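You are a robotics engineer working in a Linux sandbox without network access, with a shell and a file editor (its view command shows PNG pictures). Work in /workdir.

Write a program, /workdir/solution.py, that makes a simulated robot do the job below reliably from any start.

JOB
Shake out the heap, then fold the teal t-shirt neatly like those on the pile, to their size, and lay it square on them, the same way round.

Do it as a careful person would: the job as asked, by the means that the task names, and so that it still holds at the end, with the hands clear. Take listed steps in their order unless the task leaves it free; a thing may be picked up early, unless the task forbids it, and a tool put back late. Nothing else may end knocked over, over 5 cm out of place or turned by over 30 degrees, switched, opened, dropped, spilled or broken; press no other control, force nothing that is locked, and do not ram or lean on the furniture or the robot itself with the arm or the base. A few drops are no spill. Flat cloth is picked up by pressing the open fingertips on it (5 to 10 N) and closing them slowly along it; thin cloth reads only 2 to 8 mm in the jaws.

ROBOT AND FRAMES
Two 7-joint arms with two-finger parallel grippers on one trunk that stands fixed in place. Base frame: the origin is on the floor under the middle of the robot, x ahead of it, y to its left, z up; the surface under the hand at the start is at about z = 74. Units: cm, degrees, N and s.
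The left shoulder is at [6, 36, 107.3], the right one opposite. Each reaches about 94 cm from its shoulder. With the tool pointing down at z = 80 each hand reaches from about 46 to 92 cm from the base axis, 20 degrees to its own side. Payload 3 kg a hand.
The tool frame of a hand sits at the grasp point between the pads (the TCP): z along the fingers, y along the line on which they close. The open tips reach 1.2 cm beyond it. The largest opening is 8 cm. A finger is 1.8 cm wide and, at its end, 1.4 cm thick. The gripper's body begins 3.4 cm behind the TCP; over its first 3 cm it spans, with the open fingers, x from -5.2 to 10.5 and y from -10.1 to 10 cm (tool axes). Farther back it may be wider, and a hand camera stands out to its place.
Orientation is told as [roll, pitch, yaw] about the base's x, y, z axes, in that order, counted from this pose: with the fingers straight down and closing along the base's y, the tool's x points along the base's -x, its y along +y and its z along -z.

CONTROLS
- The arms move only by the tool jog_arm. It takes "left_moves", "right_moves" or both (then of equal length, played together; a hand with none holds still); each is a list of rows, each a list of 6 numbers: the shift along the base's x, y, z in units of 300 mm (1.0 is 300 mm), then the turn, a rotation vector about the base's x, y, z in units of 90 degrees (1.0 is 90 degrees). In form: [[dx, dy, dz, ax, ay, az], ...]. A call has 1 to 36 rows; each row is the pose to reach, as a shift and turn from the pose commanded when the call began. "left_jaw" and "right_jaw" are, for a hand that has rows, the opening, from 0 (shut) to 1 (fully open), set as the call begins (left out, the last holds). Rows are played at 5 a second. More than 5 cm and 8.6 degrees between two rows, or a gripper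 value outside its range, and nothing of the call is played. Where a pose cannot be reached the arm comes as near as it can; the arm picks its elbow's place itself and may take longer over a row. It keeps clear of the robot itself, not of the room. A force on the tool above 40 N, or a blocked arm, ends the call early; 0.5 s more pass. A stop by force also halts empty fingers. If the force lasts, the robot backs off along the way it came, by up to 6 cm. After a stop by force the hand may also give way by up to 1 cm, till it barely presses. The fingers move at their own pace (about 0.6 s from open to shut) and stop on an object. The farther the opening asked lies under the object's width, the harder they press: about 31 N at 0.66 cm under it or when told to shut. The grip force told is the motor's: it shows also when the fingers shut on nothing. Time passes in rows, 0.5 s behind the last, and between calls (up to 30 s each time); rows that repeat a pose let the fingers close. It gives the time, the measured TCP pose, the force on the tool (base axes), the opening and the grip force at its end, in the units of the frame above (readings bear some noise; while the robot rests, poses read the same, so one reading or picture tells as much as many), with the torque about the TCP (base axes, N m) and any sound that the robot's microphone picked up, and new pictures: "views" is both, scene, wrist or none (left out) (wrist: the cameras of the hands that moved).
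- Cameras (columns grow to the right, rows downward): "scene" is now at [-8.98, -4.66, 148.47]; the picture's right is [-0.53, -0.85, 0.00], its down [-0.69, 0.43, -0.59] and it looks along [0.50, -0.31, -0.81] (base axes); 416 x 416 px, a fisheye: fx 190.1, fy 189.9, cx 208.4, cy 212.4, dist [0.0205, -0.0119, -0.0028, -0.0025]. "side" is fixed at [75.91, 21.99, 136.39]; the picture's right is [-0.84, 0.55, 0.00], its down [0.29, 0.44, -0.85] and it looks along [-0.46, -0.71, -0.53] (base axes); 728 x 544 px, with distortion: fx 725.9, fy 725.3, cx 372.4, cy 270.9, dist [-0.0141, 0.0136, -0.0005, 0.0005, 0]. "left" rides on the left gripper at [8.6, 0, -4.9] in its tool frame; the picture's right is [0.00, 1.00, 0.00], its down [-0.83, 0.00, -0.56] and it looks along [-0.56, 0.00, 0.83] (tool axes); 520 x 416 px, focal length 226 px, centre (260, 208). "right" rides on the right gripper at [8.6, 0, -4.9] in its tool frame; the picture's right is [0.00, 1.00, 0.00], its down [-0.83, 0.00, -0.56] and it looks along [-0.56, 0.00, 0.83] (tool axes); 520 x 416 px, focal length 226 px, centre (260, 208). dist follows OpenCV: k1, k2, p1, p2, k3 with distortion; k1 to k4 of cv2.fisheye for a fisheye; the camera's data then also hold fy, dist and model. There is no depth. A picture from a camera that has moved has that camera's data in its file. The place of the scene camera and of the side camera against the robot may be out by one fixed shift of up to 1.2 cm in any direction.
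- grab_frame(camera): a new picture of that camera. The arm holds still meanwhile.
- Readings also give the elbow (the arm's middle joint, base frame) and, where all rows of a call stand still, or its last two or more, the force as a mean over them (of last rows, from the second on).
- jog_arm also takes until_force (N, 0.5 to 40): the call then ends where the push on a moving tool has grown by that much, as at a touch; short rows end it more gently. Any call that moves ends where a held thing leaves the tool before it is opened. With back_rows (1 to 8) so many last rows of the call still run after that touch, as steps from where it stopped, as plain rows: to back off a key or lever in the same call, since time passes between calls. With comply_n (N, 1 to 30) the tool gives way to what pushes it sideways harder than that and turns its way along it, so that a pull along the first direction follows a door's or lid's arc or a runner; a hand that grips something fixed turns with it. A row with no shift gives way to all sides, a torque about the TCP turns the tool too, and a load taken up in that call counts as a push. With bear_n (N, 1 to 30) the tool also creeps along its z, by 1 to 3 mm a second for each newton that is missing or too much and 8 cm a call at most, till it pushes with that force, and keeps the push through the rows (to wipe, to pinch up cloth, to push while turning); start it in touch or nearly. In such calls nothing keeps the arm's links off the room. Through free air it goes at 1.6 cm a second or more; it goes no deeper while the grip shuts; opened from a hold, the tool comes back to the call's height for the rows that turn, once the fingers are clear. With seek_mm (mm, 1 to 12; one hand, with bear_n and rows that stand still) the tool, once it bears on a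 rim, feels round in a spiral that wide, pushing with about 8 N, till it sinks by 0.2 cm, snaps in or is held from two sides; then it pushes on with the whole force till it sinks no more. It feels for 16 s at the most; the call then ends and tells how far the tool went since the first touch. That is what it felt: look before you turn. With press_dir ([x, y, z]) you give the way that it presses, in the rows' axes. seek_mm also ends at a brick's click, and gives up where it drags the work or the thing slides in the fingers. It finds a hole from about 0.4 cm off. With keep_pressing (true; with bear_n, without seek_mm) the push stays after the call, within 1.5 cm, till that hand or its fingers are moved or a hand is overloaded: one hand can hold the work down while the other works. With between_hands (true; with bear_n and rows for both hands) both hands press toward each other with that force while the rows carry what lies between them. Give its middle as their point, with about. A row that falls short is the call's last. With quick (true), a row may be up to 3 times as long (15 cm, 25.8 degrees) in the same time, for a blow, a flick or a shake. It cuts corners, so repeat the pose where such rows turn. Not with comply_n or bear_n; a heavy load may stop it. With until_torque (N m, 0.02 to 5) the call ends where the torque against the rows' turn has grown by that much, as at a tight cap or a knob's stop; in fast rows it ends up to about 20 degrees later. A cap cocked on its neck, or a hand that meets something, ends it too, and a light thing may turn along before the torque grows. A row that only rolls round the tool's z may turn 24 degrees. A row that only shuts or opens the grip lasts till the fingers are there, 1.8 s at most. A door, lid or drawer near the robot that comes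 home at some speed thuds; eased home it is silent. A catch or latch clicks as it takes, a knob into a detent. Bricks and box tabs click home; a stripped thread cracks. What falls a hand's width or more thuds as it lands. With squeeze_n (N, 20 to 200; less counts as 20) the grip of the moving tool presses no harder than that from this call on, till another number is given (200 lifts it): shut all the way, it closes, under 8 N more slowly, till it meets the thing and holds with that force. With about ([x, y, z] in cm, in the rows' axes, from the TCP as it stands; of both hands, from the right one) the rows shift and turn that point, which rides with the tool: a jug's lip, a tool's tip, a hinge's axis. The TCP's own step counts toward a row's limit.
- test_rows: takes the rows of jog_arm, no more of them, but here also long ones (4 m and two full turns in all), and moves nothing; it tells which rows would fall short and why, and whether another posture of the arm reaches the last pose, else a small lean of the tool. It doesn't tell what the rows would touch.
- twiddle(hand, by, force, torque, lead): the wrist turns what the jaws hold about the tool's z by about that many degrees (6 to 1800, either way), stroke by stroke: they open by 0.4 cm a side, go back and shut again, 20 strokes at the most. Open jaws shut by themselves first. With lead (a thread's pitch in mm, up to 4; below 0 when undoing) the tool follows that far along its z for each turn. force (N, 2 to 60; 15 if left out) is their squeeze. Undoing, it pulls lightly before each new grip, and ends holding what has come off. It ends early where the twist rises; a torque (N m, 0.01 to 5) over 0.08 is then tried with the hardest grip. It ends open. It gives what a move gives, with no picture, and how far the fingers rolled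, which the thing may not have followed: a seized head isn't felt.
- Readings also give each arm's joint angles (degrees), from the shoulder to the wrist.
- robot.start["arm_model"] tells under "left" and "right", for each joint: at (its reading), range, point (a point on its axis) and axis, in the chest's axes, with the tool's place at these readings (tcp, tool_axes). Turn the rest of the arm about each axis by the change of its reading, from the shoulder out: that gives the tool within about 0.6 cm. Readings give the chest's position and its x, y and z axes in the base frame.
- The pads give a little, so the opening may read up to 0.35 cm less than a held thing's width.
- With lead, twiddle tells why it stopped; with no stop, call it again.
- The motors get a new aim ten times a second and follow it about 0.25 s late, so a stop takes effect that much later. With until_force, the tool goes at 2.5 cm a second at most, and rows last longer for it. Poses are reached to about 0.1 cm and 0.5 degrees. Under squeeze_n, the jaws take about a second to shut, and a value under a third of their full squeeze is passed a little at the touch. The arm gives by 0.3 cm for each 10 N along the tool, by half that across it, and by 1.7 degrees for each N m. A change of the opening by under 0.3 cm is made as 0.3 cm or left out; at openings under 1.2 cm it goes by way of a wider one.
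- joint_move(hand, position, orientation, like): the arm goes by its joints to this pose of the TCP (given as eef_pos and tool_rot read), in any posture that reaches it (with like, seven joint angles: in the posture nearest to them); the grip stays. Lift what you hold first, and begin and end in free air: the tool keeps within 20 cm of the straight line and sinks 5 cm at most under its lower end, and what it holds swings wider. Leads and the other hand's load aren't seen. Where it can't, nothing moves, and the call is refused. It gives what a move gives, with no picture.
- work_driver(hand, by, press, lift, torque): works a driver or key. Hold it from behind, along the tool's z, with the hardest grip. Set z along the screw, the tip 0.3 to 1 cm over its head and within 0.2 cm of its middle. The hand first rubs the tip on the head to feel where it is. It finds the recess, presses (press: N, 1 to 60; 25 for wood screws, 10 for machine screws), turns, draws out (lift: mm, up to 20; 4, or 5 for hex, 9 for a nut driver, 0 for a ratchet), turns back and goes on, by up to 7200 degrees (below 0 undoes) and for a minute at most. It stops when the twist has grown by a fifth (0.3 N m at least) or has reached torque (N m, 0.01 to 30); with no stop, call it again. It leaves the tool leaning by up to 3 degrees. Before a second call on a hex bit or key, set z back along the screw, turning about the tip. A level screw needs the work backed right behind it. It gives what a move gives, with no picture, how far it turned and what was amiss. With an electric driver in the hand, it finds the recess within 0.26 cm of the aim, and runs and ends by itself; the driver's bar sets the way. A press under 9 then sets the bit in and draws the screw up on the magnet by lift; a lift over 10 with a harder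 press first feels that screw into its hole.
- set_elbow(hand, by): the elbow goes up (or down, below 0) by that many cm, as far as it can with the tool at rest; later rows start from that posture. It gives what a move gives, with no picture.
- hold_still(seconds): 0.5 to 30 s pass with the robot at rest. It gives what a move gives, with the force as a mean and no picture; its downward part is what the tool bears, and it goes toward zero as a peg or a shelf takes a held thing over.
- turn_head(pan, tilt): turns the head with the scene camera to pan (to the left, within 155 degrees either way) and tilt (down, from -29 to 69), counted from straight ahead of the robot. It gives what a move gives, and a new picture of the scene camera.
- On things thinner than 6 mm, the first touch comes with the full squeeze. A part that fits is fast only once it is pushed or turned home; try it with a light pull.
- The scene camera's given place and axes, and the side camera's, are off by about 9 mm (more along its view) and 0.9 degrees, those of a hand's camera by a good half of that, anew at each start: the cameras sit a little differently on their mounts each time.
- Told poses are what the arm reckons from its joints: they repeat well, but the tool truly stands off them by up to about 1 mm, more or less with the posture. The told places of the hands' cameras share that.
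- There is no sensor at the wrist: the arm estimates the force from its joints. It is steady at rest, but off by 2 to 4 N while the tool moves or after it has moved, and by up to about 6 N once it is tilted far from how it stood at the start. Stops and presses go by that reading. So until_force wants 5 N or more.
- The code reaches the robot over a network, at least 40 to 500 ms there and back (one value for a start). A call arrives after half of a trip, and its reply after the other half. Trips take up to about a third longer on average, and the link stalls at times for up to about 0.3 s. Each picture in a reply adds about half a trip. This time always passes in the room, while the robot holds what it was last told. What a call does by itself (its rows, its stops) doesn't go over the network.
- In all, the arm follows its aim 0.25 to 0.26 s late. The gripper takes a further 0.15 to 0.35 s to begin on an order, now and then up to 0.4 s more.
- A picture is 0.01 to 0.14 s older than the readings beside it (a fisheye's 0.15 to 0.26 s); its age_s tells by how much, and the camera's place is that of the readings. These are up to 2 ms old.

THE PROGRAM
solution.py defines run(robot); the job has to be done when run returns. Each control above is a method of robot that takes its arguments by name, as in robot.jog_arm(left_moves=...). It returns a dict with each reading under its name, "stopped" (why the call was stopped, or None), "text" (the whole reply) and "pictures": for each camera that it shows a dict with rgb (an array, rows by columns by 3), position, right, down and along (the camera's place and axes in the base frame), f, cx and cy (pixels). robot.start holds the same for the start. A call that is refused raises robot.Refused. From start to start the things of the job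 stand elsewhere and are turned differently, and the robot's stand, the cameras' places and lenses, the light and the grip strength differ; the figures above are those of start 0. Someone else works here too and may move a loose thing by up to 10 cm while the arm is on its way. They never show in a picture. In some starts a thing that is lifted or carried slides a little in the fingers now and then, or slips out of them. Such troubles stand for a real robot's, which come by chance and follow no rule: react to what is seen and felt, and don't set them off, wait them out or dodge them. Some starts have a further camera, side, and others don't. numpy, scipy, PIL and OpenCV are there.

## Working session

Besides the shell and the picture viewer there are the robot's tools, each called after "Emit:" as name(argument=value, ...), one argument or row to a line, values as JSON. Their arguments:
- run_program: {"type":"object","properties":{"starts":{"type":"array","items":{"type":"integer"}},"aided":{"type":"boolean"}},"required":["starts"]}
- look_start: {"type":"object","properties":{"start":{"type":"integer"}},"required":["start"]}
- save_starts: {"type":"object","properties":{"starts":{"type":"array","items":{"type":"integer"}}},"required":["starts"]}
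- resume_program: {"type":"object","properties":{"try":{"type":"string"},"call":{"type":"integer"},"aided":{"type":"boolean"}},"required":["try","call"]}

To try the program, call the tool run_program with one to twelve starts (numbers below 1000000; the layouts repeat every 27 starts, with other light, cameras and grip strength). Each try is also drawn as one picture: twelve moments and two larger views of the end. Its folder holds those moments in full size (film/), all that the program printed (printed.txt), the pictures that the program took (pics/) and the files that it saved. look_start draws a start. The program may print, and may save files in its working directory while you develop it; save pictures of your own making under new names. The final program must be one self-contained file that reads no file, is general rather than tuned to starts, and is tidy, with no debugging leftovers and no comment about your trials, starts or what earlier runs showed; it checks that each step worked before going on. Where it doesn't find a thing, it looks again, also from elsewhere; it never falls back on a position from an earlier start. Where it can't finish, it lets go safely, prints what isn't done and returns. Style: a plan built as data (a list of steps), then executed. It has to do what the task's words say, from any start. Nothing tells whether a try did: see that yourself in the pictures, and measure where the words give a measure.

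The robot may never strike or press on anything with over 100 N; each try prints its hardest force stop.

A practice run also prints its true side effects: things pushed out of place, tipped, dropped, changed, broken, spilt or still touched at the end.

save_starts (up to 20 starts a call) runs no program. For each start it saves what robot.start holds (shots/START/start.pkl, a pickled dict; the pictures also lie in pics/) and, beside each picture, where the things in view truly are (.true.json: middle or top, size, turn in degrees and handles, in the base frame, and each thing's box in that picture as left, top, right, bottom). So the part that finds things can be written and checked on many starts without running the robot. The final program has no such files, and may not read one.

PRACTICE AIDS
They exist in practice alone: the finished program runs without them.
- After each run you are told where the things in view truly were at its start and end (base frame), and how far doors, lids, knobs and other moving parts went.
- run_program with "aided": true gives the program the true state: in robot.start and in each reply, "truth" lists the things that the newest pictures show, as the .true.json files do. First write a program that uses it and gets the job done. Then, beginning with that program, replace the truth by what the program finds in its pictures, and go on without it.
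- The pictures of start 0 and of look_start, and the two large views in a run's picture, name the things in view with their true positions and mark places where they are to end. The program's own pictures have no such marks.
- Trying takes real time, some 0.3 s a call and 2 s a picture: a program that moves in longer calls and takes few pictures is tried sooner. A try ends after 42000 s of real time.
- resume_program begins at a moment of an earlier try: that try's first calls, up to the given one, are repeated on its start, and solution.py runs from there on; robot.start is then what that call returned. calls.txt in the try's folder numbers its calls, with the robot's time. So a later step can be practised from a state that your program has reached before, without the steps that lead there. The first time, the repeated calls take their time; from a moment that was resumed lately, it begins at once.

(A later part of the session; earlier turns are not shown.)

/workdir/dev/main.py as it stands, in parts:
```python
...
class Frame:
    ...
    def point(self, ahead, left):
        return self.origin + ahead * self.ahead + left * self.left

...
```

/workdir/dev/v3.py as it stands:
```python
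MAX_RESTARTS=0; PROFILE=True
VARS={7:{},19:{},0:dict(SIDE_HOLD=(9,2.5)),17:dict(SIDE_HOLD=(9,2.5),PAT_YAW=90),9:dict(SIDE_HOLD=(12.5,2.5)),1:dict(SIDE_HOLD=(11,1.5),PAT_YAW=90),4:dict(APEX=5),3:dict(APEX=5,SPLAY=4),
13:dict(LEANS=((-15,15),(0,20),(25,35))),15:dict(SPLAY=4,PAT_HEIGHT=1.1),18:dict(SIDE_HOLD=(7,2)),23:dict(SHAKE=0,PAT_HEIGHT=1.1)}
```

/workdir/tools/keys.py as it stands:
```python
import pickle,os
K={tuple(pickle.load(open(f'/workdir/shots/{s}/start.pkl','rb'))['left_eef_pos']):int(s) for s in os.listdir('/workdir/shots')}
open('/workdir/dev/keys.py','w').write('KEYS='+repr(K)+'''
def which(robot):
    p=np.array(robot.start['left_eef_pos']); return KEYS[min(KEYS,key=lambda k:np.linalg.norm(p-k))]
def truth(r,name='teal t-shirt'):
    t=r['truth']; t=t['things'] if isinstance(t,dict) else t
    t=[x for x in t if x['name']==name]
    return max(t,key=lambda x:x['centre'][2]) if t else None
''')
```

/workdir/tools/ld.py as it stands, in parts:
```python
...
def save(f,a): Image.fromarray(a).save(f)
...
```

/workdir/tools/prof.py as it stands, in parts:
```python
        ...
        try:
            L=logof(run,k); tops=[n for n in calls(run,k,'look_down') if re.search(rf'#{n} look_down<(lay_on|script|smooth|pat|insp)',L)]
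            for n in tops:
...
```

```bash
cd /workdir; ./mk.sh dev/main.py dev/keys.py dev/wrap.py dev/ghost2.py dev/v3.py; python tools/fake2.py 7 | tail -5; grep -v '^ *J' /tmp/dry/log.txt | tail -42 | cut -c1-170; cat dev/keys.py | cut -c1-300;  ./mk.sh dev/main.py dev/keys.py dev/wrap.py dev/v3.py
```

```text
The shirt lies folded on the pile.
EXC
#23 lay_sideways<spread t=61.6 w=0  | l [75.33, -11.69, 82.45] F[0.0, 0.0, 0.0] o8.0 | r [71.87, -68.41, 82.0] F[0.0, 0.0, 0.0] o8.0
#24 look_down<lay_sideways t=65.4 w=0  | l [40.0, 24.0, 116.0] F[0.0, 0.0, 0.0] o8.0 | r [50.73, -59.99, 124.0] F[0.0, 0.0, 0.0] o8.0
  > locate_collar ([ 55.4 -76. ],-95.0)
  > locate_chest ['([ 55.4 -76. ],-95.0)', True]
STEP fold_across
#25 pinch<fold_across t=68.8 w=0  | l [39.2, -36.9, 93.0] F[0.0, 0.0, 0.0] o8.0 | r [74.56, -39.99, 93.0] F[0.0, 0.0, 0.0] o8.0
#26 pinch<fold_across t=71.2 w=0  | l [39.2, -36.9, 93.0] F[0.0, 0.0, 0.0] o8.0 | r [74.56, -39.99, 93.0] F[0.0, 0.0, 0.0] o8.0
#27 pinch<fold_across t=72.2 w=0  | l [39.2, -36.9, 93.0] F[0.0, 0.0, 0.0] o8.0 | r [74.56, -39.99, 93.0] F[0.0, 0.0, 0.0] o8.0
#28 fold_across t=75.2 w=0  | l [37.64, -46.65, 103.9] F[0.0, 0.0, 0.0] o8.0 | r [74.4, -49.86, 103.9] F[0.0, 0.0, 0.0] o8.0
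#29 fold_across t=78.8 w=0  | l [40.55, -17.94, 83.99] F[0.0, 0.0, 0.0] o8.0 | r [76.52, -21.09, 87.15] F[0.0, 0.0, 0.0] o8.0
#30 look_down<fold_across t=83.0 w=0  | l [36.0, 14.0, 110.0] F[0.0, 0.0, 0.0] o8.0 | r [61.39, -41.4, 120.0] F[0.0, 0.0, 0.0] o8.0
  > locate_collar ([ 57.4 -53.1],-95.0)
  > locate_chest ['([ 57.4 -53.1],-95.0)', True]
STEP lift_by_side
#31 pinch<lift_by_side t=86.0 w=0  | l [45.96, -19.42, 91.7] F[0.0, 0.0, 0.0] o8.0 | r [44.08, -40.89, 93.0] F[0.0, 0.0, 0.0] o8.0
#32 pinch<lift_by_side t=88.4 w=0  | l [45.96, -19.42, 91.7] F[0.0, 0.0, 0.0] o8.0 | r [44.08, -40.89, 93.0] F[0.0, 0.0, 0.0] o8.0
#33 pinch<lift_by_side t=89.4 w=0  | l [45.96, -19.42, 91.7] F[0.0, 0.0, 0.0] o8.0 | r [44.08, -40.89, 93.0] F[0.0, 0.0, 0.0] o8.0
#34 lift_by_side t=95.4 w=0  | l [41.46, -25.71, 129.0] F[0.0, 0.0, 0.0] o8.0 | r [63.92, -22.46, 129.0] F[0.0, 0.0, 0.0] o8.0
STEP lay_on_pile
#35 lay_on_pile t=99.4 w=0  | l [38.27, -0.91, 103.87] F[0.0, 0.0, 0.0] o8.0 | r [60.73, 2.34, 103.87] F[0.0, 0.0, 0.0] o8.0
#36 lay_on_pile t=103.0 w=0  | l [42.46, -27.05, 93.0] F[0.0, 0.0, 0.0] o8.0 | r [64.13, -23.91, 93.0] F[0.0, 0.0, 0.0] o8.0
#37 look_down<lay_on_pile t=107.6 w=0  | l [32.0, 24.0, 112.0] F[0.0, 0.0, 0.0] o8.0 | r [57.64, -15.23, 118.0] F[0.0, 0.0, 0.0] o8.0
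STEP smooth
#38 smooth t=110.6 w=0  | l [32.0, 24.0, 112.0] F[0.0, 0.0, 0.0] o8.0 | r [66.93, -22.29, 93.0] F[0.0, 0.0, 0.0] o8.0
#39 smooth t=112.8 w=0  | l [32.0, 24.0, 112.0] F[0.0, 0.0, 0.0] o8.0 | r [58.93, -23.45, 93.0] F[0.0, 0.0, 0.0] o8.0
#40 smooth t=115.0 w=0  | l [32.0, 24.0, 112.0] F[0.0, 0.0, 0.0] o8.0 | r [50.93, -24.61, 93.0] F[0.0, 0.0, 0.0] o8.0
#41 smooth t=117.2 w=0  | l [32.0, 24.0, 112.0] F[0.0, 0.0, 0.0] o8.0 | r [42.93, -25.77, 93.0] F[0.0, 0.0, 0.0] o8.0
#42 smooth t=119.6 w=0  | l [32.0, 24.0, 112.0] F[0.0, 0.0, 0.0] o8.0 | r [41.41, -15.29, 82.0] F[0.0, 0.0, 0.0] o8.0
#43 smooth t=122.0 w=0  | l [32.0, 24.0, 112.0] F[0.0, 0.0, 0.0] o8.0 | r [39.89, -4.82, 82.0] F[0.0, 0.0, 0.0] o8.0
#44 smooth t=124.2 w=0  | l [32.0, 24.0, 112.0] F[0.0, 0.0, 0.0] o8.0 | r [47.89, -3.66, 82.0] F[0.0, 0.0, 0.0] o8.0
#45 smooth t=126.4 w=0  | l [32.0, 24.0, 112.0] F[0.0, 0.0, 0.0] o8.0 | r [55.89, -2.5, 82.0] F[0.0, 0.0, 0.0] o8.0
#46 smooth t=128.6 w=0  | l [32.0, 24.0, 112.0] F[0.0, 0.0, 0.0] o8.0 | r [63.89, -1.34, 82.0] F[0.0, 0.0, 0.0] o8.0
#47 look_down<smooth t=131.0 w=0  | l [32.0, 24.0, 112.0] F[0.0, 0.0, 0.0] o8.0 | r [57.64, -15.23, 118.0] F[0.0, 0.0, 0.0] o8.0
STEP inspect
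PRINT The shirt lies folded on the pile.
#48 profile t=133.8 w=0  | l [32.0, 24.0, 112.0] F[0.0, 0.0, 0.0] o8.0 | r [59.51, -39.95, 93.0] F[0.0, 0.0, 0.0] o8.0
#49 profile t=135.4 w=0  | l [32.0, 24.0, 112.0] F[0.0, 0.0, 0.0] o8.0 | r [59.51, -39.95, 106.5] F[0.0, 0.0, 0.0] o8.0
Traceback (most recent call last):
  File "<string>", line 1038, in run
AttributeError: 'Arms' object has no attribute 'last_truth'

PRINT EXC
KEYS={(40.92, -4.19, 110.45): 3, (48.46, -2.4, 104.35): 54, (47.85, -8.25, 101.65): 23, (48.37, -3.55, 106.83): 8, (52.51, -0.1, 103.72): 5, (58.78, -0.42, 109.02): 17, (40.66, -5.63, 106.88): 26, (61.84, -2.24, 101.99): 27, (56.76, -9.65, 110.73): 21, (54.06, -10.0, 111.6): 9, (33.39, -3.25, 111.51
def which(robot):
    p=np.array(robot.start['left_eef_pos']); return KEYS[min(KEYS,key=lambda k:np.linalg.norm(p-k))]
def truth(r,name='teal t-shirt'):
    t=r['truth']; t=t['things'] if isinstance(t,dict) else t
    t=[x for x in t if x['name']==name]
    return max(t,key=lambda x:x['centre'][2]) if t else None
```

Emit:
run_program(
  starts=[7,19,0,17,9,1,4,3,13,15,18,23],
  aided=true,
)

```text
start 7: the program ran to its end; ended at 157 s after 50 calls; force stops 0; side effects: none; picture: runs/030_start7/film.png
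truly, at the start (base frame, cm): teal t-shirt middle [58.0, -39.7, 78.4], its own corners (two of the hem, then the upper outer ends) [[48.6, -40.5, 74.4], [59.1, -37.9, 74.2], [50.0, -52.3, 75.2], [51.1, -33.8, 74.1]], the middle of its top edge [68.9, -42.9, 74.5], 12% lying open; folded teal t-shirt middle [55.7, -12.6, 76.9], turned -82.0 degrees; folded teal t-shirt middle [57.1, -11.2, 74.9], turned -85.0 degrees
truly, at the end (base frame, cm): teal t-shirt middle [53.6, -13.4, 79.1], its own corners (two of the hem, then the upper outer ends) [[64.8, -6.3, 78.3], [63.4, -16.1, 79.0], [59.3, -8.8, 79.6], [59.7, -16.9, 78.0]], the middle of its top edge [71.3, -10.7, 78.1], 29% lying open; folded teal t-shirt middle [55.7, -12.6, 76.9], turned -82.0 degrees; folded teal t-shirt middle [57.1, -11.2, 74.9], turned -85.0 degrees
The shirt lies folded on the pile.

start 19: the program ran to its end; ended at 163 s after 50 calls; force stops 0; side effects: none; picture: runs/030_start19/film.png
truly, at the start (base frame, cm): teal t-shirt middle [58.0, -39.7, 78.4], its own corners (two of the hem, then the upper outer ends) [[48.6, -40.5, 74.4], [59.1, -37.9, 74.2], [50.0, -52.3, 75.2], [51.1, -33.8, 74.1]], the middle of its top edge [68.9, -42.9, 74.5], 12% lying open; folded teal t-shirt middle [43.1, -13.4, 76.9], turned -85.0 degrees; folded teal t-shirt middle [44.6, -12.4, 74.9], turned -87.0 degrees
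truly, at the end (base frame, cm): teal t-shirt middle [41.1, -13.9, 79.1], its own corners (two of the hem, then the upper outer ends) [[51.2, -12.2, 78.5], [51.3, -18.4, 78.6], [48.6, -7.6, 79.0], [47.9, -20.0, 78.0]], the middle of its top edge [58.6, -11.1, 78.1], 28% lying open; folded teal t-shirt middle [43.1, -13.4, 76.9], turned -85.0 degrees; folded teal t-shirt middle [44.6, -12.4, 74.9], turned -87.0 degrees
The shirt lies folded on the pile.

start 0: the program ran to its end; ended at 162 s after 50 calls; force stops 0; side effects: none; picture: runs/030_start0/film.png
truly, at the start (base frame, cm): teal t-shirt middle [58.0, -39.7, 78.4], its own corners (two of the hem, then the upper outer ends) [[48.6, -40.5, 74.4], [59.1, -37.9, 74.2], [50.0, -52.3, 75.2], [51.1, -33.8, 74.1]], the middle of its top edge [68.9, -42.9, 74.5], 12% lying open; folded teal t-shirt middle [53.8, -6.5, 76.9], turned -87.0 degrees; folded teal t-shirt middle [55.4, -5.8, 74.9], turned -90.0 degrees
truly, at the end (base frame, cm): teal t-shirt middle [52.1, -6.9, 79.1], its own corners (two of the hem, then the upper outer ends) [[62.8, -6.1, 78.1], [64.3, -10.2, 79.1], [59.6, -0.4, 78.9], [57.8, -12.7, 78.0]], the middle of its top edge [70.7, -6.5, 78.1], 29% lying open; folded teal t-shirt middle [53.8, -6.5, 76.9], turned -87.0 degrees; folded teal t-shirt middle [55.4, -5.8, 74.9], turned -90.0 degrees
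The shirt lies folded on the pile.

start 17: the program ran to its end; ended at 177 s after 50 calls; force stops 0; side effects: none; picture: runs/030_start17/film.png
truly, at the start (base frame, cm): teal t-shirt middle [58.0, -39.7, 78.4], its own corners (two of the hem, then the upper outer ends) [[48.6, -40.5, 74.4], [59.1, -37.9, 74.2], [50.0, -52.3, 75.2], [51.1, -33.8, 74.1]], the middle of its top edge [68.9, -42.9, 74.5], 12% lying open; folded teal t-shirt middle [57.9, -9.8, 76.9], turned -99.0 degrees; folded teal t-shirt middle [59.5, -9.8, 74.9], turned -101.0 degrees
truly, at the end (base frame, cm): teal t-shirt middle [54.1, -8.8, 79.2], its own corners (two of the hem, then the upper outer ends) [[58.8, -11.6, 78.5], [64.2, -15.0, 79.2], [65.4, -4.6, 78.7], [59.1, -15.2, 78.0]], the middle of its top edge [73.6, -12.0, 78.1], 30% lying open; folded teal t-shirt middle [57.9, -9.8, 76.9], turned -99.0 degrees; folded teal t-shirt middle [59.5, -9.8, 74.9], turned -101.0 degrees
Trying to check that it lies neatly: the shirt overhangs the pile by 4.2 cm.
Not done: check that it lies neatly.

start 9: the program ran to its end; ended at 164 s after 50 calls; force stops 0; side effects: none; picture: runs/030_start9/film.png
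truly, at the start (base frame, cm): teal t-shirt middle [58.0, -39.7, 78.4], its own corners (two of the hem, then the upper outer ends) [[48.6, -40.5, 74.4], [59.1, -37.9, 74.2], [50.0, -52.3, 75.2], [51.1, -33.8, 74.1]], the middle of its top edge [68.9, -42.9, 74.5], 12% lying open; folded teal t-shirt middle [45.4, -12.9, 76.9], turned -89.0 degrees; folded teal t-shirt middle [47.1, -12.3, 74.9], turned -91.0 degrees
truly, at the end (base frame, cm): teal t-shirt middle [43.5, -13.4, 79.3], its own corners (two of the hem, then the upper outer ends) [[54.7, -13.0, 78.1], [50.6, -19.2, 78.6], [50.7, -8.7, 78.8], [50.2, -18.0, 78.0]], the middle of its top edge [57.0, -11.6, 78.5], 26% lying open; folded teal t-shirt middle [45.4, -12.9, 76.9], turned -89.0 degrees; folded teal t-shirt middle [47.1, -12.3, 74.9], turned -91.0 degrees
The shirt lies folded on the pile.

start 1: the program ran to its end; ended at 160 s after 50 calls; force stops 0; side effects: none; picture: runs/030_start1/film.png
truly, at the start (base frame, cm): teal t-shirt middle [58.0, -39.7, 78.4], its own corners (two of the hem, then the upper outer ends) [[48.6, -40.5, 74.4], [59.1, -37.9, 74.2], [50.0, -52.3, 75.2], [51.1, -33.8, 74.1]], the middle of its top edge [68.9, -42.9, 74.5], 12% lying open; folded teal t-shirt middle [43.2, -10.6, 76.9], turned -89.0 degrees; folded teal t-shirt middle [44.9, -10.1, 74.9], turned -91.0 degrees
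truly, at the end (base frame, cm): teal t-shirt middle [40.1, -10.7, 79.2], its own corners (two of the hem, then the upper outer ends) [[49.2, -11.9, 78.8], [50.3, -16.8, 79.2], [49.2, -6.1, 79.1], [45.6, -16.0, 78.0]], the middle of its top edge [58.9, -8.6, 78.1], 29% lying open; folded teal t-shirt middle [43.2, -10.6, 76.9], turned -89.0 degrees; folded teal t-shirt middle [44.9, -10.1, 74.9], turned -91.0 degrees
Trying to check that it lies neatly: the shirt overhangs the pile by 4.2 cm.
Not done: check that it lies neatly.

start 4: the program ran to its end; ended at 152 s after 50 calls; force stops 0; side effects: none; picture: runs/030_start4/film.png
truly, at the start (base frame, cm): teal t-shirt middle [58.0, -39.7, 78.4], its own corners (two of the hem, then the upper outer ends) [[48.6, -40.5, 74.4], [59.1, -37.9, 74.2], [50.0, -52.3, 75.2], [51.1, -33.8, 74.1]], the middle of its top edge [68.9, -42.9, 74.5], 12% lying open; folded teal t-shirt middle [48.2, -10.5, 76.9], turned -100.0 degrees; folded teal t-shirt middle [49.7, -10.3, 74.9], turned -103.0 degrees
truly, at the end (base frame, cm): teal t-shirt middle [45.5, -10.2, 79.1], its own corners (two of the hem, then the upper outer ends) [[55.8, -10.8, 78.1], [54.8, -18.8, 79.4], [54.4, -7.0, 78.8], [49.1, -15.9, 78.0]], the middle of its top edge [64.2, -13.3, 78.1], 30% lying open; folded teal t-shirt middle [48.2, -10.5, 76.9], turned -100.0 degrees; folded teal t-shirt middle [49.7, -10.3, 74.9], turned -103.0 degrees
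The shirt lies folded on the pile.

start 3: the program ran to its end; ended at 155 s after 50 calls; force stops 0; side effects: none; picture: runs/030_start3/film.png
truly, at the start (base frame, cm): teal t-shirt middle [58.0, -39.7, 78.4], its own corners (two of the hem, then the upper outer ends) [[48.6, -40.5, 74.4], [59.1, -37.9, 74.2], [50.0, -52.3, 75.2], [51.1, -33.8, 74.1]], the middle of its top edge [68.9, -42.9, 74.5], 12% lying open; folded teal t-shirt middle [55.4, -7.1, 76.9], turned -95.0 degrees; folded teal t-shirt middle [57.1, -7.4, 74.9], turned -97.0 degrees
truly, at the end (base frame, cm): teal t-shirt middle [53.2, -7.2, 79.0], its own corners (two of the hem, then the upper outer ends) [[64.7, -6.4, 78.3], [65.0, -11.8, 78.8], [62.1, -1.1, 78.9], [57.5, -13.9, 78.0]], the middle of its top edge [71.5, -9.0, 78.1], 29% lying open; folded teal t-shirt middle [55.4, -7.1, 76.9], turned -95.0 degrees; folded teal t-shirt middle [57.1, -7.4, 74.9], turned -97.0 degrees
The shirt lies folded on the pile.

start 13: the program ran to its end; ended at 161 s after 50 calls; force stops 0; side effects: none; picture: runs/030_start13/film.png
truly, at the start (base frame, cm): teal t-shirt middle [58.0, -39.7, 78.4], its own corners (two of the hem, then the upper outer ends) [[48.6, -40.5, 74.4], [59.1, -37.9, 74.2], [50.0, -52.3, 75.2], [51.1, -33.8, 74.1]], the middle of its top edge [68.9, -42.9, 74.5], 12% lying open; folded teal t-shirt middle [44.2, -8.2, 76.9], turned -93.0 degrees; folded teal t-shirt middle [45.9, -8.3, 74.9], turned -96.0 degrees; purple patch plug middle [56.5, 31.4, 74.6], turned 90.0 degrees
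truly, at the end (base frame, cm): teal t-shirt middle [42.3, -8.4, 79.2], its own corners (two of the hem, then the upper outer ends) [[52.7, -10.2, 78.1], [53.5, -13.8, 78.5], [50.9, -3.7, 80.0], [45.2, -14.7, 78.0]], the middle of its top edge [61.0, -7.2, 78.1], 28% lying open; folded teal t-shirt middle [44.2, -8.2, 76.9], turned -93.0 degrees; folded teal t-shirt middle [45.9, -8.3, 74.9], turned -96.0 degrees
The shirt lies folded on the pile.

start 15: the program ran to its end; ended at 168 s after 50 calls; force stops 0; side effects: none; picture: runs/030_start15/film.png
truly, at the start (base frame, cm): teal t-shirt middle [58.0, -39.7, 78.4], its own corners (two of the hem, then the upper outer ends) [[48.6, -40.5, 74.4], [59.1, -37.9, 74.2], [50.0, -52.3, 75.2], [51.1, -33.8, 74.1]], the middle of its top edge [68.9, -42.9, 74.5], 12% lying open; folded teal t-shirt middle [49.7, -12.7, 76.9], turned -86.0 degrees; folded teal t-shirt middle [51.2, -11.8, 74.9], turned -88.0 degrees
truly, at the end (base frame, cm): teal t-shirt middle [48.1, -12.8, 79.0], its own corners (two of the hem, then the upper outer ends) [[60.6, -5.8, 78.3], [58.0, -15.9, 79.5], [56.1, -6.5, 78.8], [54.2, -16.9, 78.0]], the middle of its top edge [65.9, -12.8, 78.1], 29% lying open; folded teal t-shirt middle [49.7, -12.7, 76.9], turned -86.0 degrees; folded teal t-shirt middle [51.2, -11.8, 74.9], turned -88.0 degrees
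The shirt lies folded on the pile.

start 18: the program ran to its end; ended at 182 s after 50 calls; force stops 0; side effects: none; picture: runs/030_start18/film.png
truly, at the start (base frame, cm): teal t-shirt middle [58.0, -39.7, 78.4], its own corners (two of the hem, then the upper outer ends) [[48.6, -40.5, 74.4], [59.1, -37.9, 74.2], [50.0, -52.3, 75.2], [51.1, -33.8, 74.1]], the middle of its top edge [68.9, -42.9, 74.5], 12% lying open; folded teal t-shirt middle [50.5, -7.0, 76.9], turned -91.0 degrees; folded teal t-shirt middle [52.2, -6.9, 74.9], turned -94.0 degrees; purple patch plug middle [56.5, 31.4, 74.6], turned 90.0 degrees
truly, at the end (base frame, cm): teal t-shirt middle [44.0, -5.8, 79.1], its own corners (two of the hem, then the upper outer ends) [[36.9, -18.2, 78.1], [35.9, -4.2, 79.9], [57.2, -1.0, 79.4], [53.5, -14.3, 78.0]], the middle of its top edge [67.0, -6.1, 78.1], 31% lying open; folded teal t-shirt middle [50.5, -7.0, 76.9], turned -91.0 degrees; folded teal t-shirt middle [52.2, -6.9, 74.9], turned -94.0 degrees
Trying to check that it lies neatly: the shirt overhangs the pile by 6.3 cm.
Not done: check that it lies neatly.

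start 23: the program ran to its end; ended at 172 s after 50 calls; force stops 0; side effects: none; picture: runs/030_start23/film.png
truly, at the start (base frame, cm): teal t-shirt middle [58.0, -39.7, 78.4], its own corners (two of the hem, then the upper outer ends) [[48.6, -40.5, 74.4], [59.1, -37.9, 74.2], [50.0, -52.3, 75.2], [51.1, -33.8, 74.1]], the middle of its top edge [68.9, -42.9, 74.5], 12% lying open; folded teal t-shirt middle [57.3, -11.9, 76.9], turned -84.0 degrees; folded teal t-shirt middle [58.8, -10.7, 74.9], turned -87.0 degrees
truly, at the end (base frame, cm): teal t-shirt middle [54.9, -12.4, 79.2], its own corners (two of the hem, then the upper outer ends) [[64.9, -11.1, 78.1], [66.3, -14.8, 79.1], [62.3, -5.5, 79.3], [61.3, -17.0, 78.0]], the middle of its top edge [70.7, -8.3, 78.2], 27% lying open; folded teal t-shirt middle [57.3, -11.9, 76.9], turned -84.0 degrees; folded teal t-shirt middle [58.8, -10.7, 74.9], turned -87.0 degrees
The shirt lies folded on the pile.
```

```bash
cd /workdir; grep -E 'SHORT|REFUSED|PRINT Try' runs/030_start*/log.txt | cut -c1-250; sed -i 's/(lay_on|script|smooth|pat|insp)/(script|smooth|pat|insp)/' tools/prof.py; python tools/prof.py /tmp/m52.png 030:{7,19,0,17,9,1,4,3,13,15,18,23}; grep TRUTH runs/030_start0/log.txt
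```

```text
runs/030_start1/log.txt:PRINT Trying to check that it lies neatly: the shirt overhangs the pile by 4.2 cm.
runs/030_start17/log.txt:PRINT Trying to check that it lies neatly: the shirt overhangs the pile by 4.2 cm.
runs/030_start18/log.txt:PRINT Trying to check that it lies neatly: the shirt overhangs the pile by 6.3 cm.
7 s -17.8..16.9 l -14.7..14.3 edges -14.0/13.3 -14.7/13.4 -14.3/14.0 -14.3/14.0 -14.2/14.1 | neck [15.7, -0.3] own [[9.9, 5.0], [7.1, -4.5], [4.1, 3.3], [3.4, -4.8]] top 82.5 corners [[-17.0, 12.0], [-16.8, -13.7], [15.3, -14.7], [15.0, 14.2]]
19 s -19.0..16.9 l -14.1..16.9 edges -13.4/13.3 -14.0/14.4 -13.7/13.2 -13.5/13.1 -12.9/13.7 | neck [15.6, 0.9] own [[8.2, 0.5], [7.7, -5.7], [6.0, 5.3], [4.2, -7.0]] top 81.7 corners [[-18.3, 11.7], [-17.9, -12.6], [13.9, -13.5], [14.9, 14.2]]
0 s -18.4..18.1 l -14.5..13.2 edges -14.0/12.8 -14.4/12.9 -13.8/13.0 -14.1/12.7 -14.2/12.6 | neck [16.9, -0.9] own [[9.0, -0.1], [10.3, -4.2], [6.1, 5.8], [3.7, -6.4]] top 81.6 corners [[-17.0, 12.3], [-16.7, -13.3], [16.3, -14.1], [17.0, 12.1]]
17 s -21.8..16.9 l -13.5..13.9 edges -13.3/12.1 -13.4/13.0 -13.4/13.5 -13.3/13.6 -12.9/13.9 | neck [15.9, 0.3] own [[1.2, -1.6], [7.0, -4.2], [6.6, 6.3], [2.0, -5.1]] top 81.9 corners [[-18.8, -12.8], [15.9, -13.0], [14.6, 14.7], [-20.4, 11.4]]
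9 s -19.3..16.0 l -14.5..13.7 edges -13.8/12.9 -14.5/13.3 -14.1/13.7 -14.0/13.0 -12.8/12.9 | neck [11.6, 1.1] own [[9.3, -0.3], [5.1, -6.4], [5.4, 4.1], [4.7, -5.2]] top 82.9 corners [[-18.7, 9.3], [-17.0, -13.8], [13.3, -12.8], [13.6, 12.8]]
1 s -21.8..16.7 l -14.0..14.3 edges -13.1/13.4 -13.8/13.7 -13.7/14.1 -13.5/14.2 -12.9/14.1 | neck [15.7, 1.7] own [[6.0, -1.4], [7.0, -6.3], [6.1, 4.4], [2.3, -5.4]] top 82.5 corners [[-19.7, 10.3], [-18.4, -12.7], [14.7, -11.9], [15.2, 14.5]]
4 s -19.9..17.4 l -14.5..14.5 edges -13.8/14.1 -14.4/14.4 -14.5/14.2 -14.3/13.7 -13.2/13.5 | neck [16.2, 0.0] own [[7.5, 1.0], [7.9, -7.0], [5.5, 4.5], [1.8, -5.2]] top 82.9 corners [[-18.3, -12.4], [15.4, -12.2], [14.6, 13.9], [-18.9, 11.8]]
3 s -18.8..17.3 l -14.2..13.1 edges -13.2/12.9 -13.4/12.7 -13.7/12.7 -13.9/12.8 -14.2/12.7 | neck [16.2, -0.5] own [[9.2, 1.5], [10.0, -3.8], [6.2, 6.6], [2.7, -6.6]] top 81.4 corners [[-18.7, -12.5], [15.3, -14.8], [15.0, 13.4], [-17.8, 12.8]]
13 s -18.9..17.8 l -14.4..13.4 edges -13.8/13.2 -14.2/13.3 -13.8/13.2 -13.5/12.8 -13.2/12.8 | neck [16.7, 1.9] own [[8.6, -1.6], [9.6, -5.1], [6.5, 4.8], [1.3, -6.4]] top 82.1 corners [[-17.2, -13.0], [15.8, -11.8], [18.8, 9.3], [-18.3, 11.6]]
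15 s -18.2..18.0 l -14.4..14.5 edges -13.5/13.5 -14.0/14.5 -14.4/14.2 -14.3/14.0 -14.4/14.4 | neck [16.2, -1.2] own [[11.4, 6.1], [8.1, -3.8], [6.8, 5.7], [4.2, -4.5]] top 82.0 corners [[-16.0, 13.4], [-17.9, -12.1], [13.5, -14.5], [15.9, 14.6]]
18 s -23.9..17.1 l -13.6..13.2 edges -12.8/12.7 -13.1/12.6 -13.0/12.5 -13.1/13.1 -13.5/12.7 | neck [16.5, 1.2] own [[-13.4, -11.4], [-14.6, 2.5], [6.6, 6.1], [3.1, -7.2]] top 83.1 corners [[-23.3, 11.9], [-18.0, -11.6], [15.3, -13.4], [15.9, 12.9]]
23 s -18.8..16.1 l -14.1..14.6 edges -13.4/12.8 -13.6/13.1 -13.9/12.7 -13.4/14.2 -12.9/13.2 | neck [13.7, 2.2] own [[7.6, 0.0], [8.6, -3.8], [5.6, 5.8], [3.4, -5.5]] top 83.0 corners [[-18.0, 12.0], [-18.2, -12.9], [15.2, -11.1], [12.0, 13.8]]
TRUTH {'name': 'teal t-shirt', 'centre': [52.1, -6.9, 79.1], 'corners': [[36.2, 4.9, 79.8], [37.8, -20.7, 80.4], [70.8, -19.7, 79.2], [70.1, 6.5, 79.4]], 'top_z': 81.6, 'own_corners': [[62.8, -6.1, 78.1], [64.3, -10.2, 79.1], [59.6, -0.4, 78.9], [57.8, -12.7, 78.0]], 'lies_open': 0.29, 'neck': [70.7, -6.5, 78.1]}
```

View /tmp/m52.png

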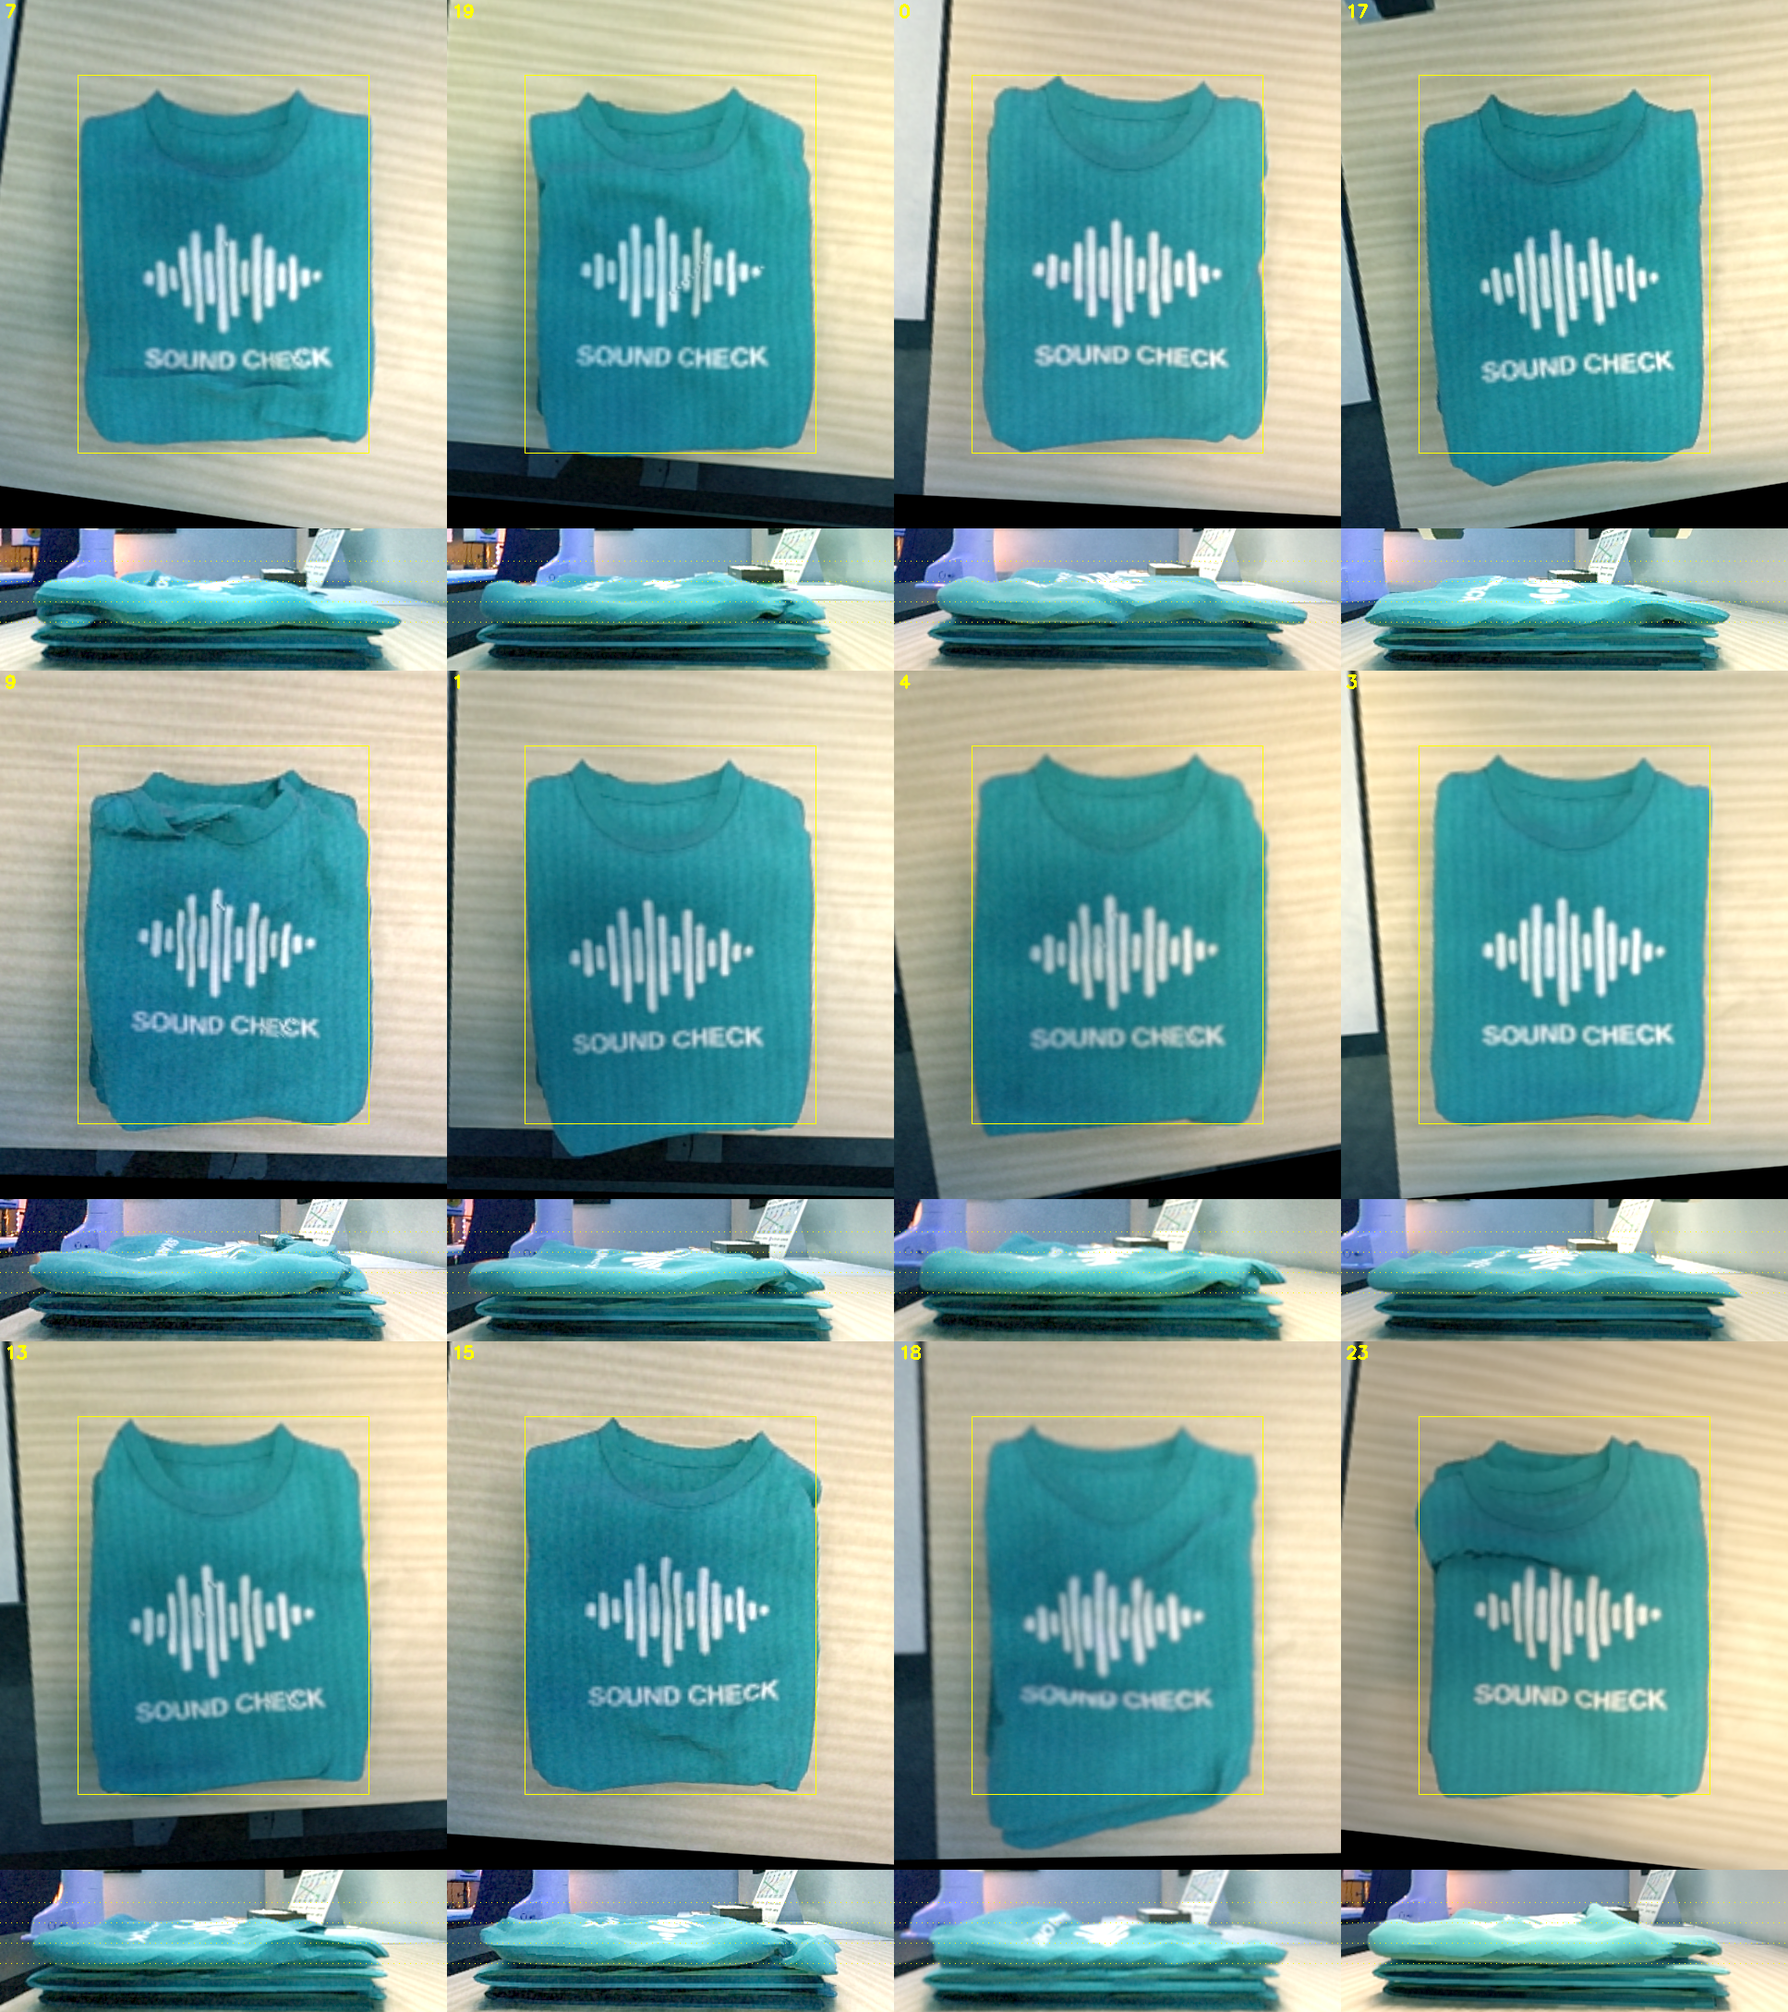

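```bash
cd /workdir; for k in 7 19 0 17 9 1 4 3 13 15 18 23; do echo $k $(grep -h 'pinch<lift_by_side:shut' runs/030_start$k/log.txt | sed 's/F\[[^]]*\]//g' | cut -d'|' -f2-) pats $(grep -h '^#[0-9]* smooth' runs/030_start$k/log.txt | sed 's/.*, \([-0-9.]*\)\] o[0-9.]*$/\1/'); done; python tools/mid.py 030 /tmp/m53.png 'look_down<fold_across' 76 7 19 0 17 9 1 4 3 13 15 18 23; python - <<'E'
from PIL import Image
ims=[]
for k in (7,19,0,17,9,1,4,3,13,15,18,23):
    im=Image.open(f'/workdir/runs/030_start{k}/p034_scene.png').convert('RGB').crop((70,90,250,290)).resize((324,360),Image.LANCZOS); ims.append(im.point(lambda v:255*(v/255)**.6))
M=Image.new('RGB',(324*6,720))
for i,im in enumerate(ims): M.paste(im,(i%6*324,i//6*360))
M.save('/tmp/m54.png')
E
```

```text
7 l [44.28, -18.57, 79.84] o0.94 | r [42.51, -39.14, 75.78] o0.82 pats 0.9 1.0 1.3 6.6 0.4 3.4 1.6 0.5 -0.6
19 l [45.45, -19.88, 79.72] o0.66 | r [43.69, -41.34, 75.77] o0.94 pats 1.9 3.6 3.7 5.1 2.7 1.8 0.3 2.7 0.5
0 l [45.41, -10.74, 79.77] o0.78 | r [42.63, -33.03, 75.78] o0.71 pats 1.4 0.5 0.4 4.3 -0.1 1.9 0.5 -0.6 -1.1
17 l [46.11, -12.73, 79.68] o0.79 | r [43.44, -36.48, 75.6] o0.43 pats 1.2 2.2 2.2 2.9 2.0 4.5 2.1 1.6 2.6
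9 l [45.18, -17.77, 79.74] o0.63 | r [43.38, -38.1, 75.83] o0.77 pats 3.8 4.5 1.9 5.6 1.8 8.0 3.8 2.6 2.5
1 l [45.26, -14.63, 79.7] o0.72 | r [43.49, -37.23, 75.83] o0.85 pats 3.6 6.6 4.1 7.5 3.5 3.4 6.0 5.1 2.2
4 l [46.11, -15.24, 79.72] o0.78 | r [43.88, -36.44, 75.88] o0.78 pats 2.3 0.9 1.9 3.1 1.3 3.1 2.4 0.8 1.9
3 l [45.91, -9.21, 79.73] o0.81 | r [43.58, -30.28, 75.81] o0.78 pats 3.3 1.7 2.1 3.6 1.5 3.9 3.0 3.3 0.9
13 l [45.71, -11.76, 79.74] o0.82 | r [43.06, -32.36, 75.92] o0.79 pats 2.0 1.2 1.6 5.6 1.7 2.2 1.9 1.7 1.4
15 l [45.42, -17.83, 79.63] o0.78 | r [42.82, -39.65, 75.71] o0.78 pats 3.5 3.4 4.1 13.1 3.4 6.1 6.0 4.7 5.4
18 l [45.45, -10.16, 79.79] o0.75 | r [42.8, -35.36, 75.58] o0.42 pats -0.2 1.0 0.5 2.5 10.4 17.6 1.8 -0.6 -0.4
23 l [44.23, -16.97, 79.75] o0.78 | r [41.84, -38.58, 75.76] o0.84 pats 2.0 4.4 4.9 10.2 1.2 5.4 4.8 6.5 2.9
7 [[55.7, -51.5], -92.8] neck [-1.5, 0.2] own [[-14.7, 18.2], [-12.2, -23.2], [-16.1, -25.1], [-11.6, 24.2]]
19 [[56.9, -53.7], -92.4] neck [-1.3, 0.7] own [[-14.3, 21.2], [-13.9, -22.2], [-14.5, -24.5], [-12.4, 22.8]]
0 [[55.3, -43.9], -94.9] neck [-1.4, 0.2] own [[-18.2, 17.5], [-10.0, -21.3], [-13.2, -23.3], [-11.3, 22.2]]
17 [[56.3, -47.1], -93.2] neck [-1.3, 0.4] own [[-15.4, 23.0], [-12.3, -21.0], [-11.5, -24.7], [-15.0, 27.7]]
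9 [[56.3, -52.0], -93.4] neck [-1.3, 0.7] own [[-18.6, 16.7], [-14.2, -21.4], [-18.0, -26.0], [-17.7, 23.3]]
1 [[56.7, -49.5], -92.6] neck [-1.4, 0.4] own [[-16.2, 22.1], [-14.4, -18.9], [-13.4, -25.5], [-11.5, 24.3]]
4 [[56.8, -49.0], -92.4] neck [-1.5, 0.6] own [[-18.3, 19.1], [-13.3, -19.1], [-13.2, -23.0], [-12.5, 21.9]]
3 [[56.2, -42.8], -94.3] neck [-1.4, 0.2] own [[-14.3, 17.9], [-9.5, -23.0], [-11.3, -27.6], [-12.9, 23.9]]
13 [[55.7, -45.1], -94.0] neck [-1.7, 0.7] own [[-14.4, 22.9], [-12.3, -19.6], [-14.6, -24.6], [-12.3, 24.0]]
15 [[55.6, -52.4], -93.2] neck [-1.8, 0.6] own [[-16.4, 20.1], [-13.9, -21.9], [-13.4, -25.3], [-13.3, 23.0]]
18 [[56.0, -44.0], -94.9] neck [-1.5, 0.7] own [[-12.8, 23.8], [-13.1, -21.4], [-15.9, -26.0], [-11.9, 24.1]]
23 [[54.7, -51.2], -95.1] neck [-1.6, 0.6] own [[-16.9, 21.1], [-11.7, -22.3], [-13.3, -24.0], [-15.3, 25.8]]
```

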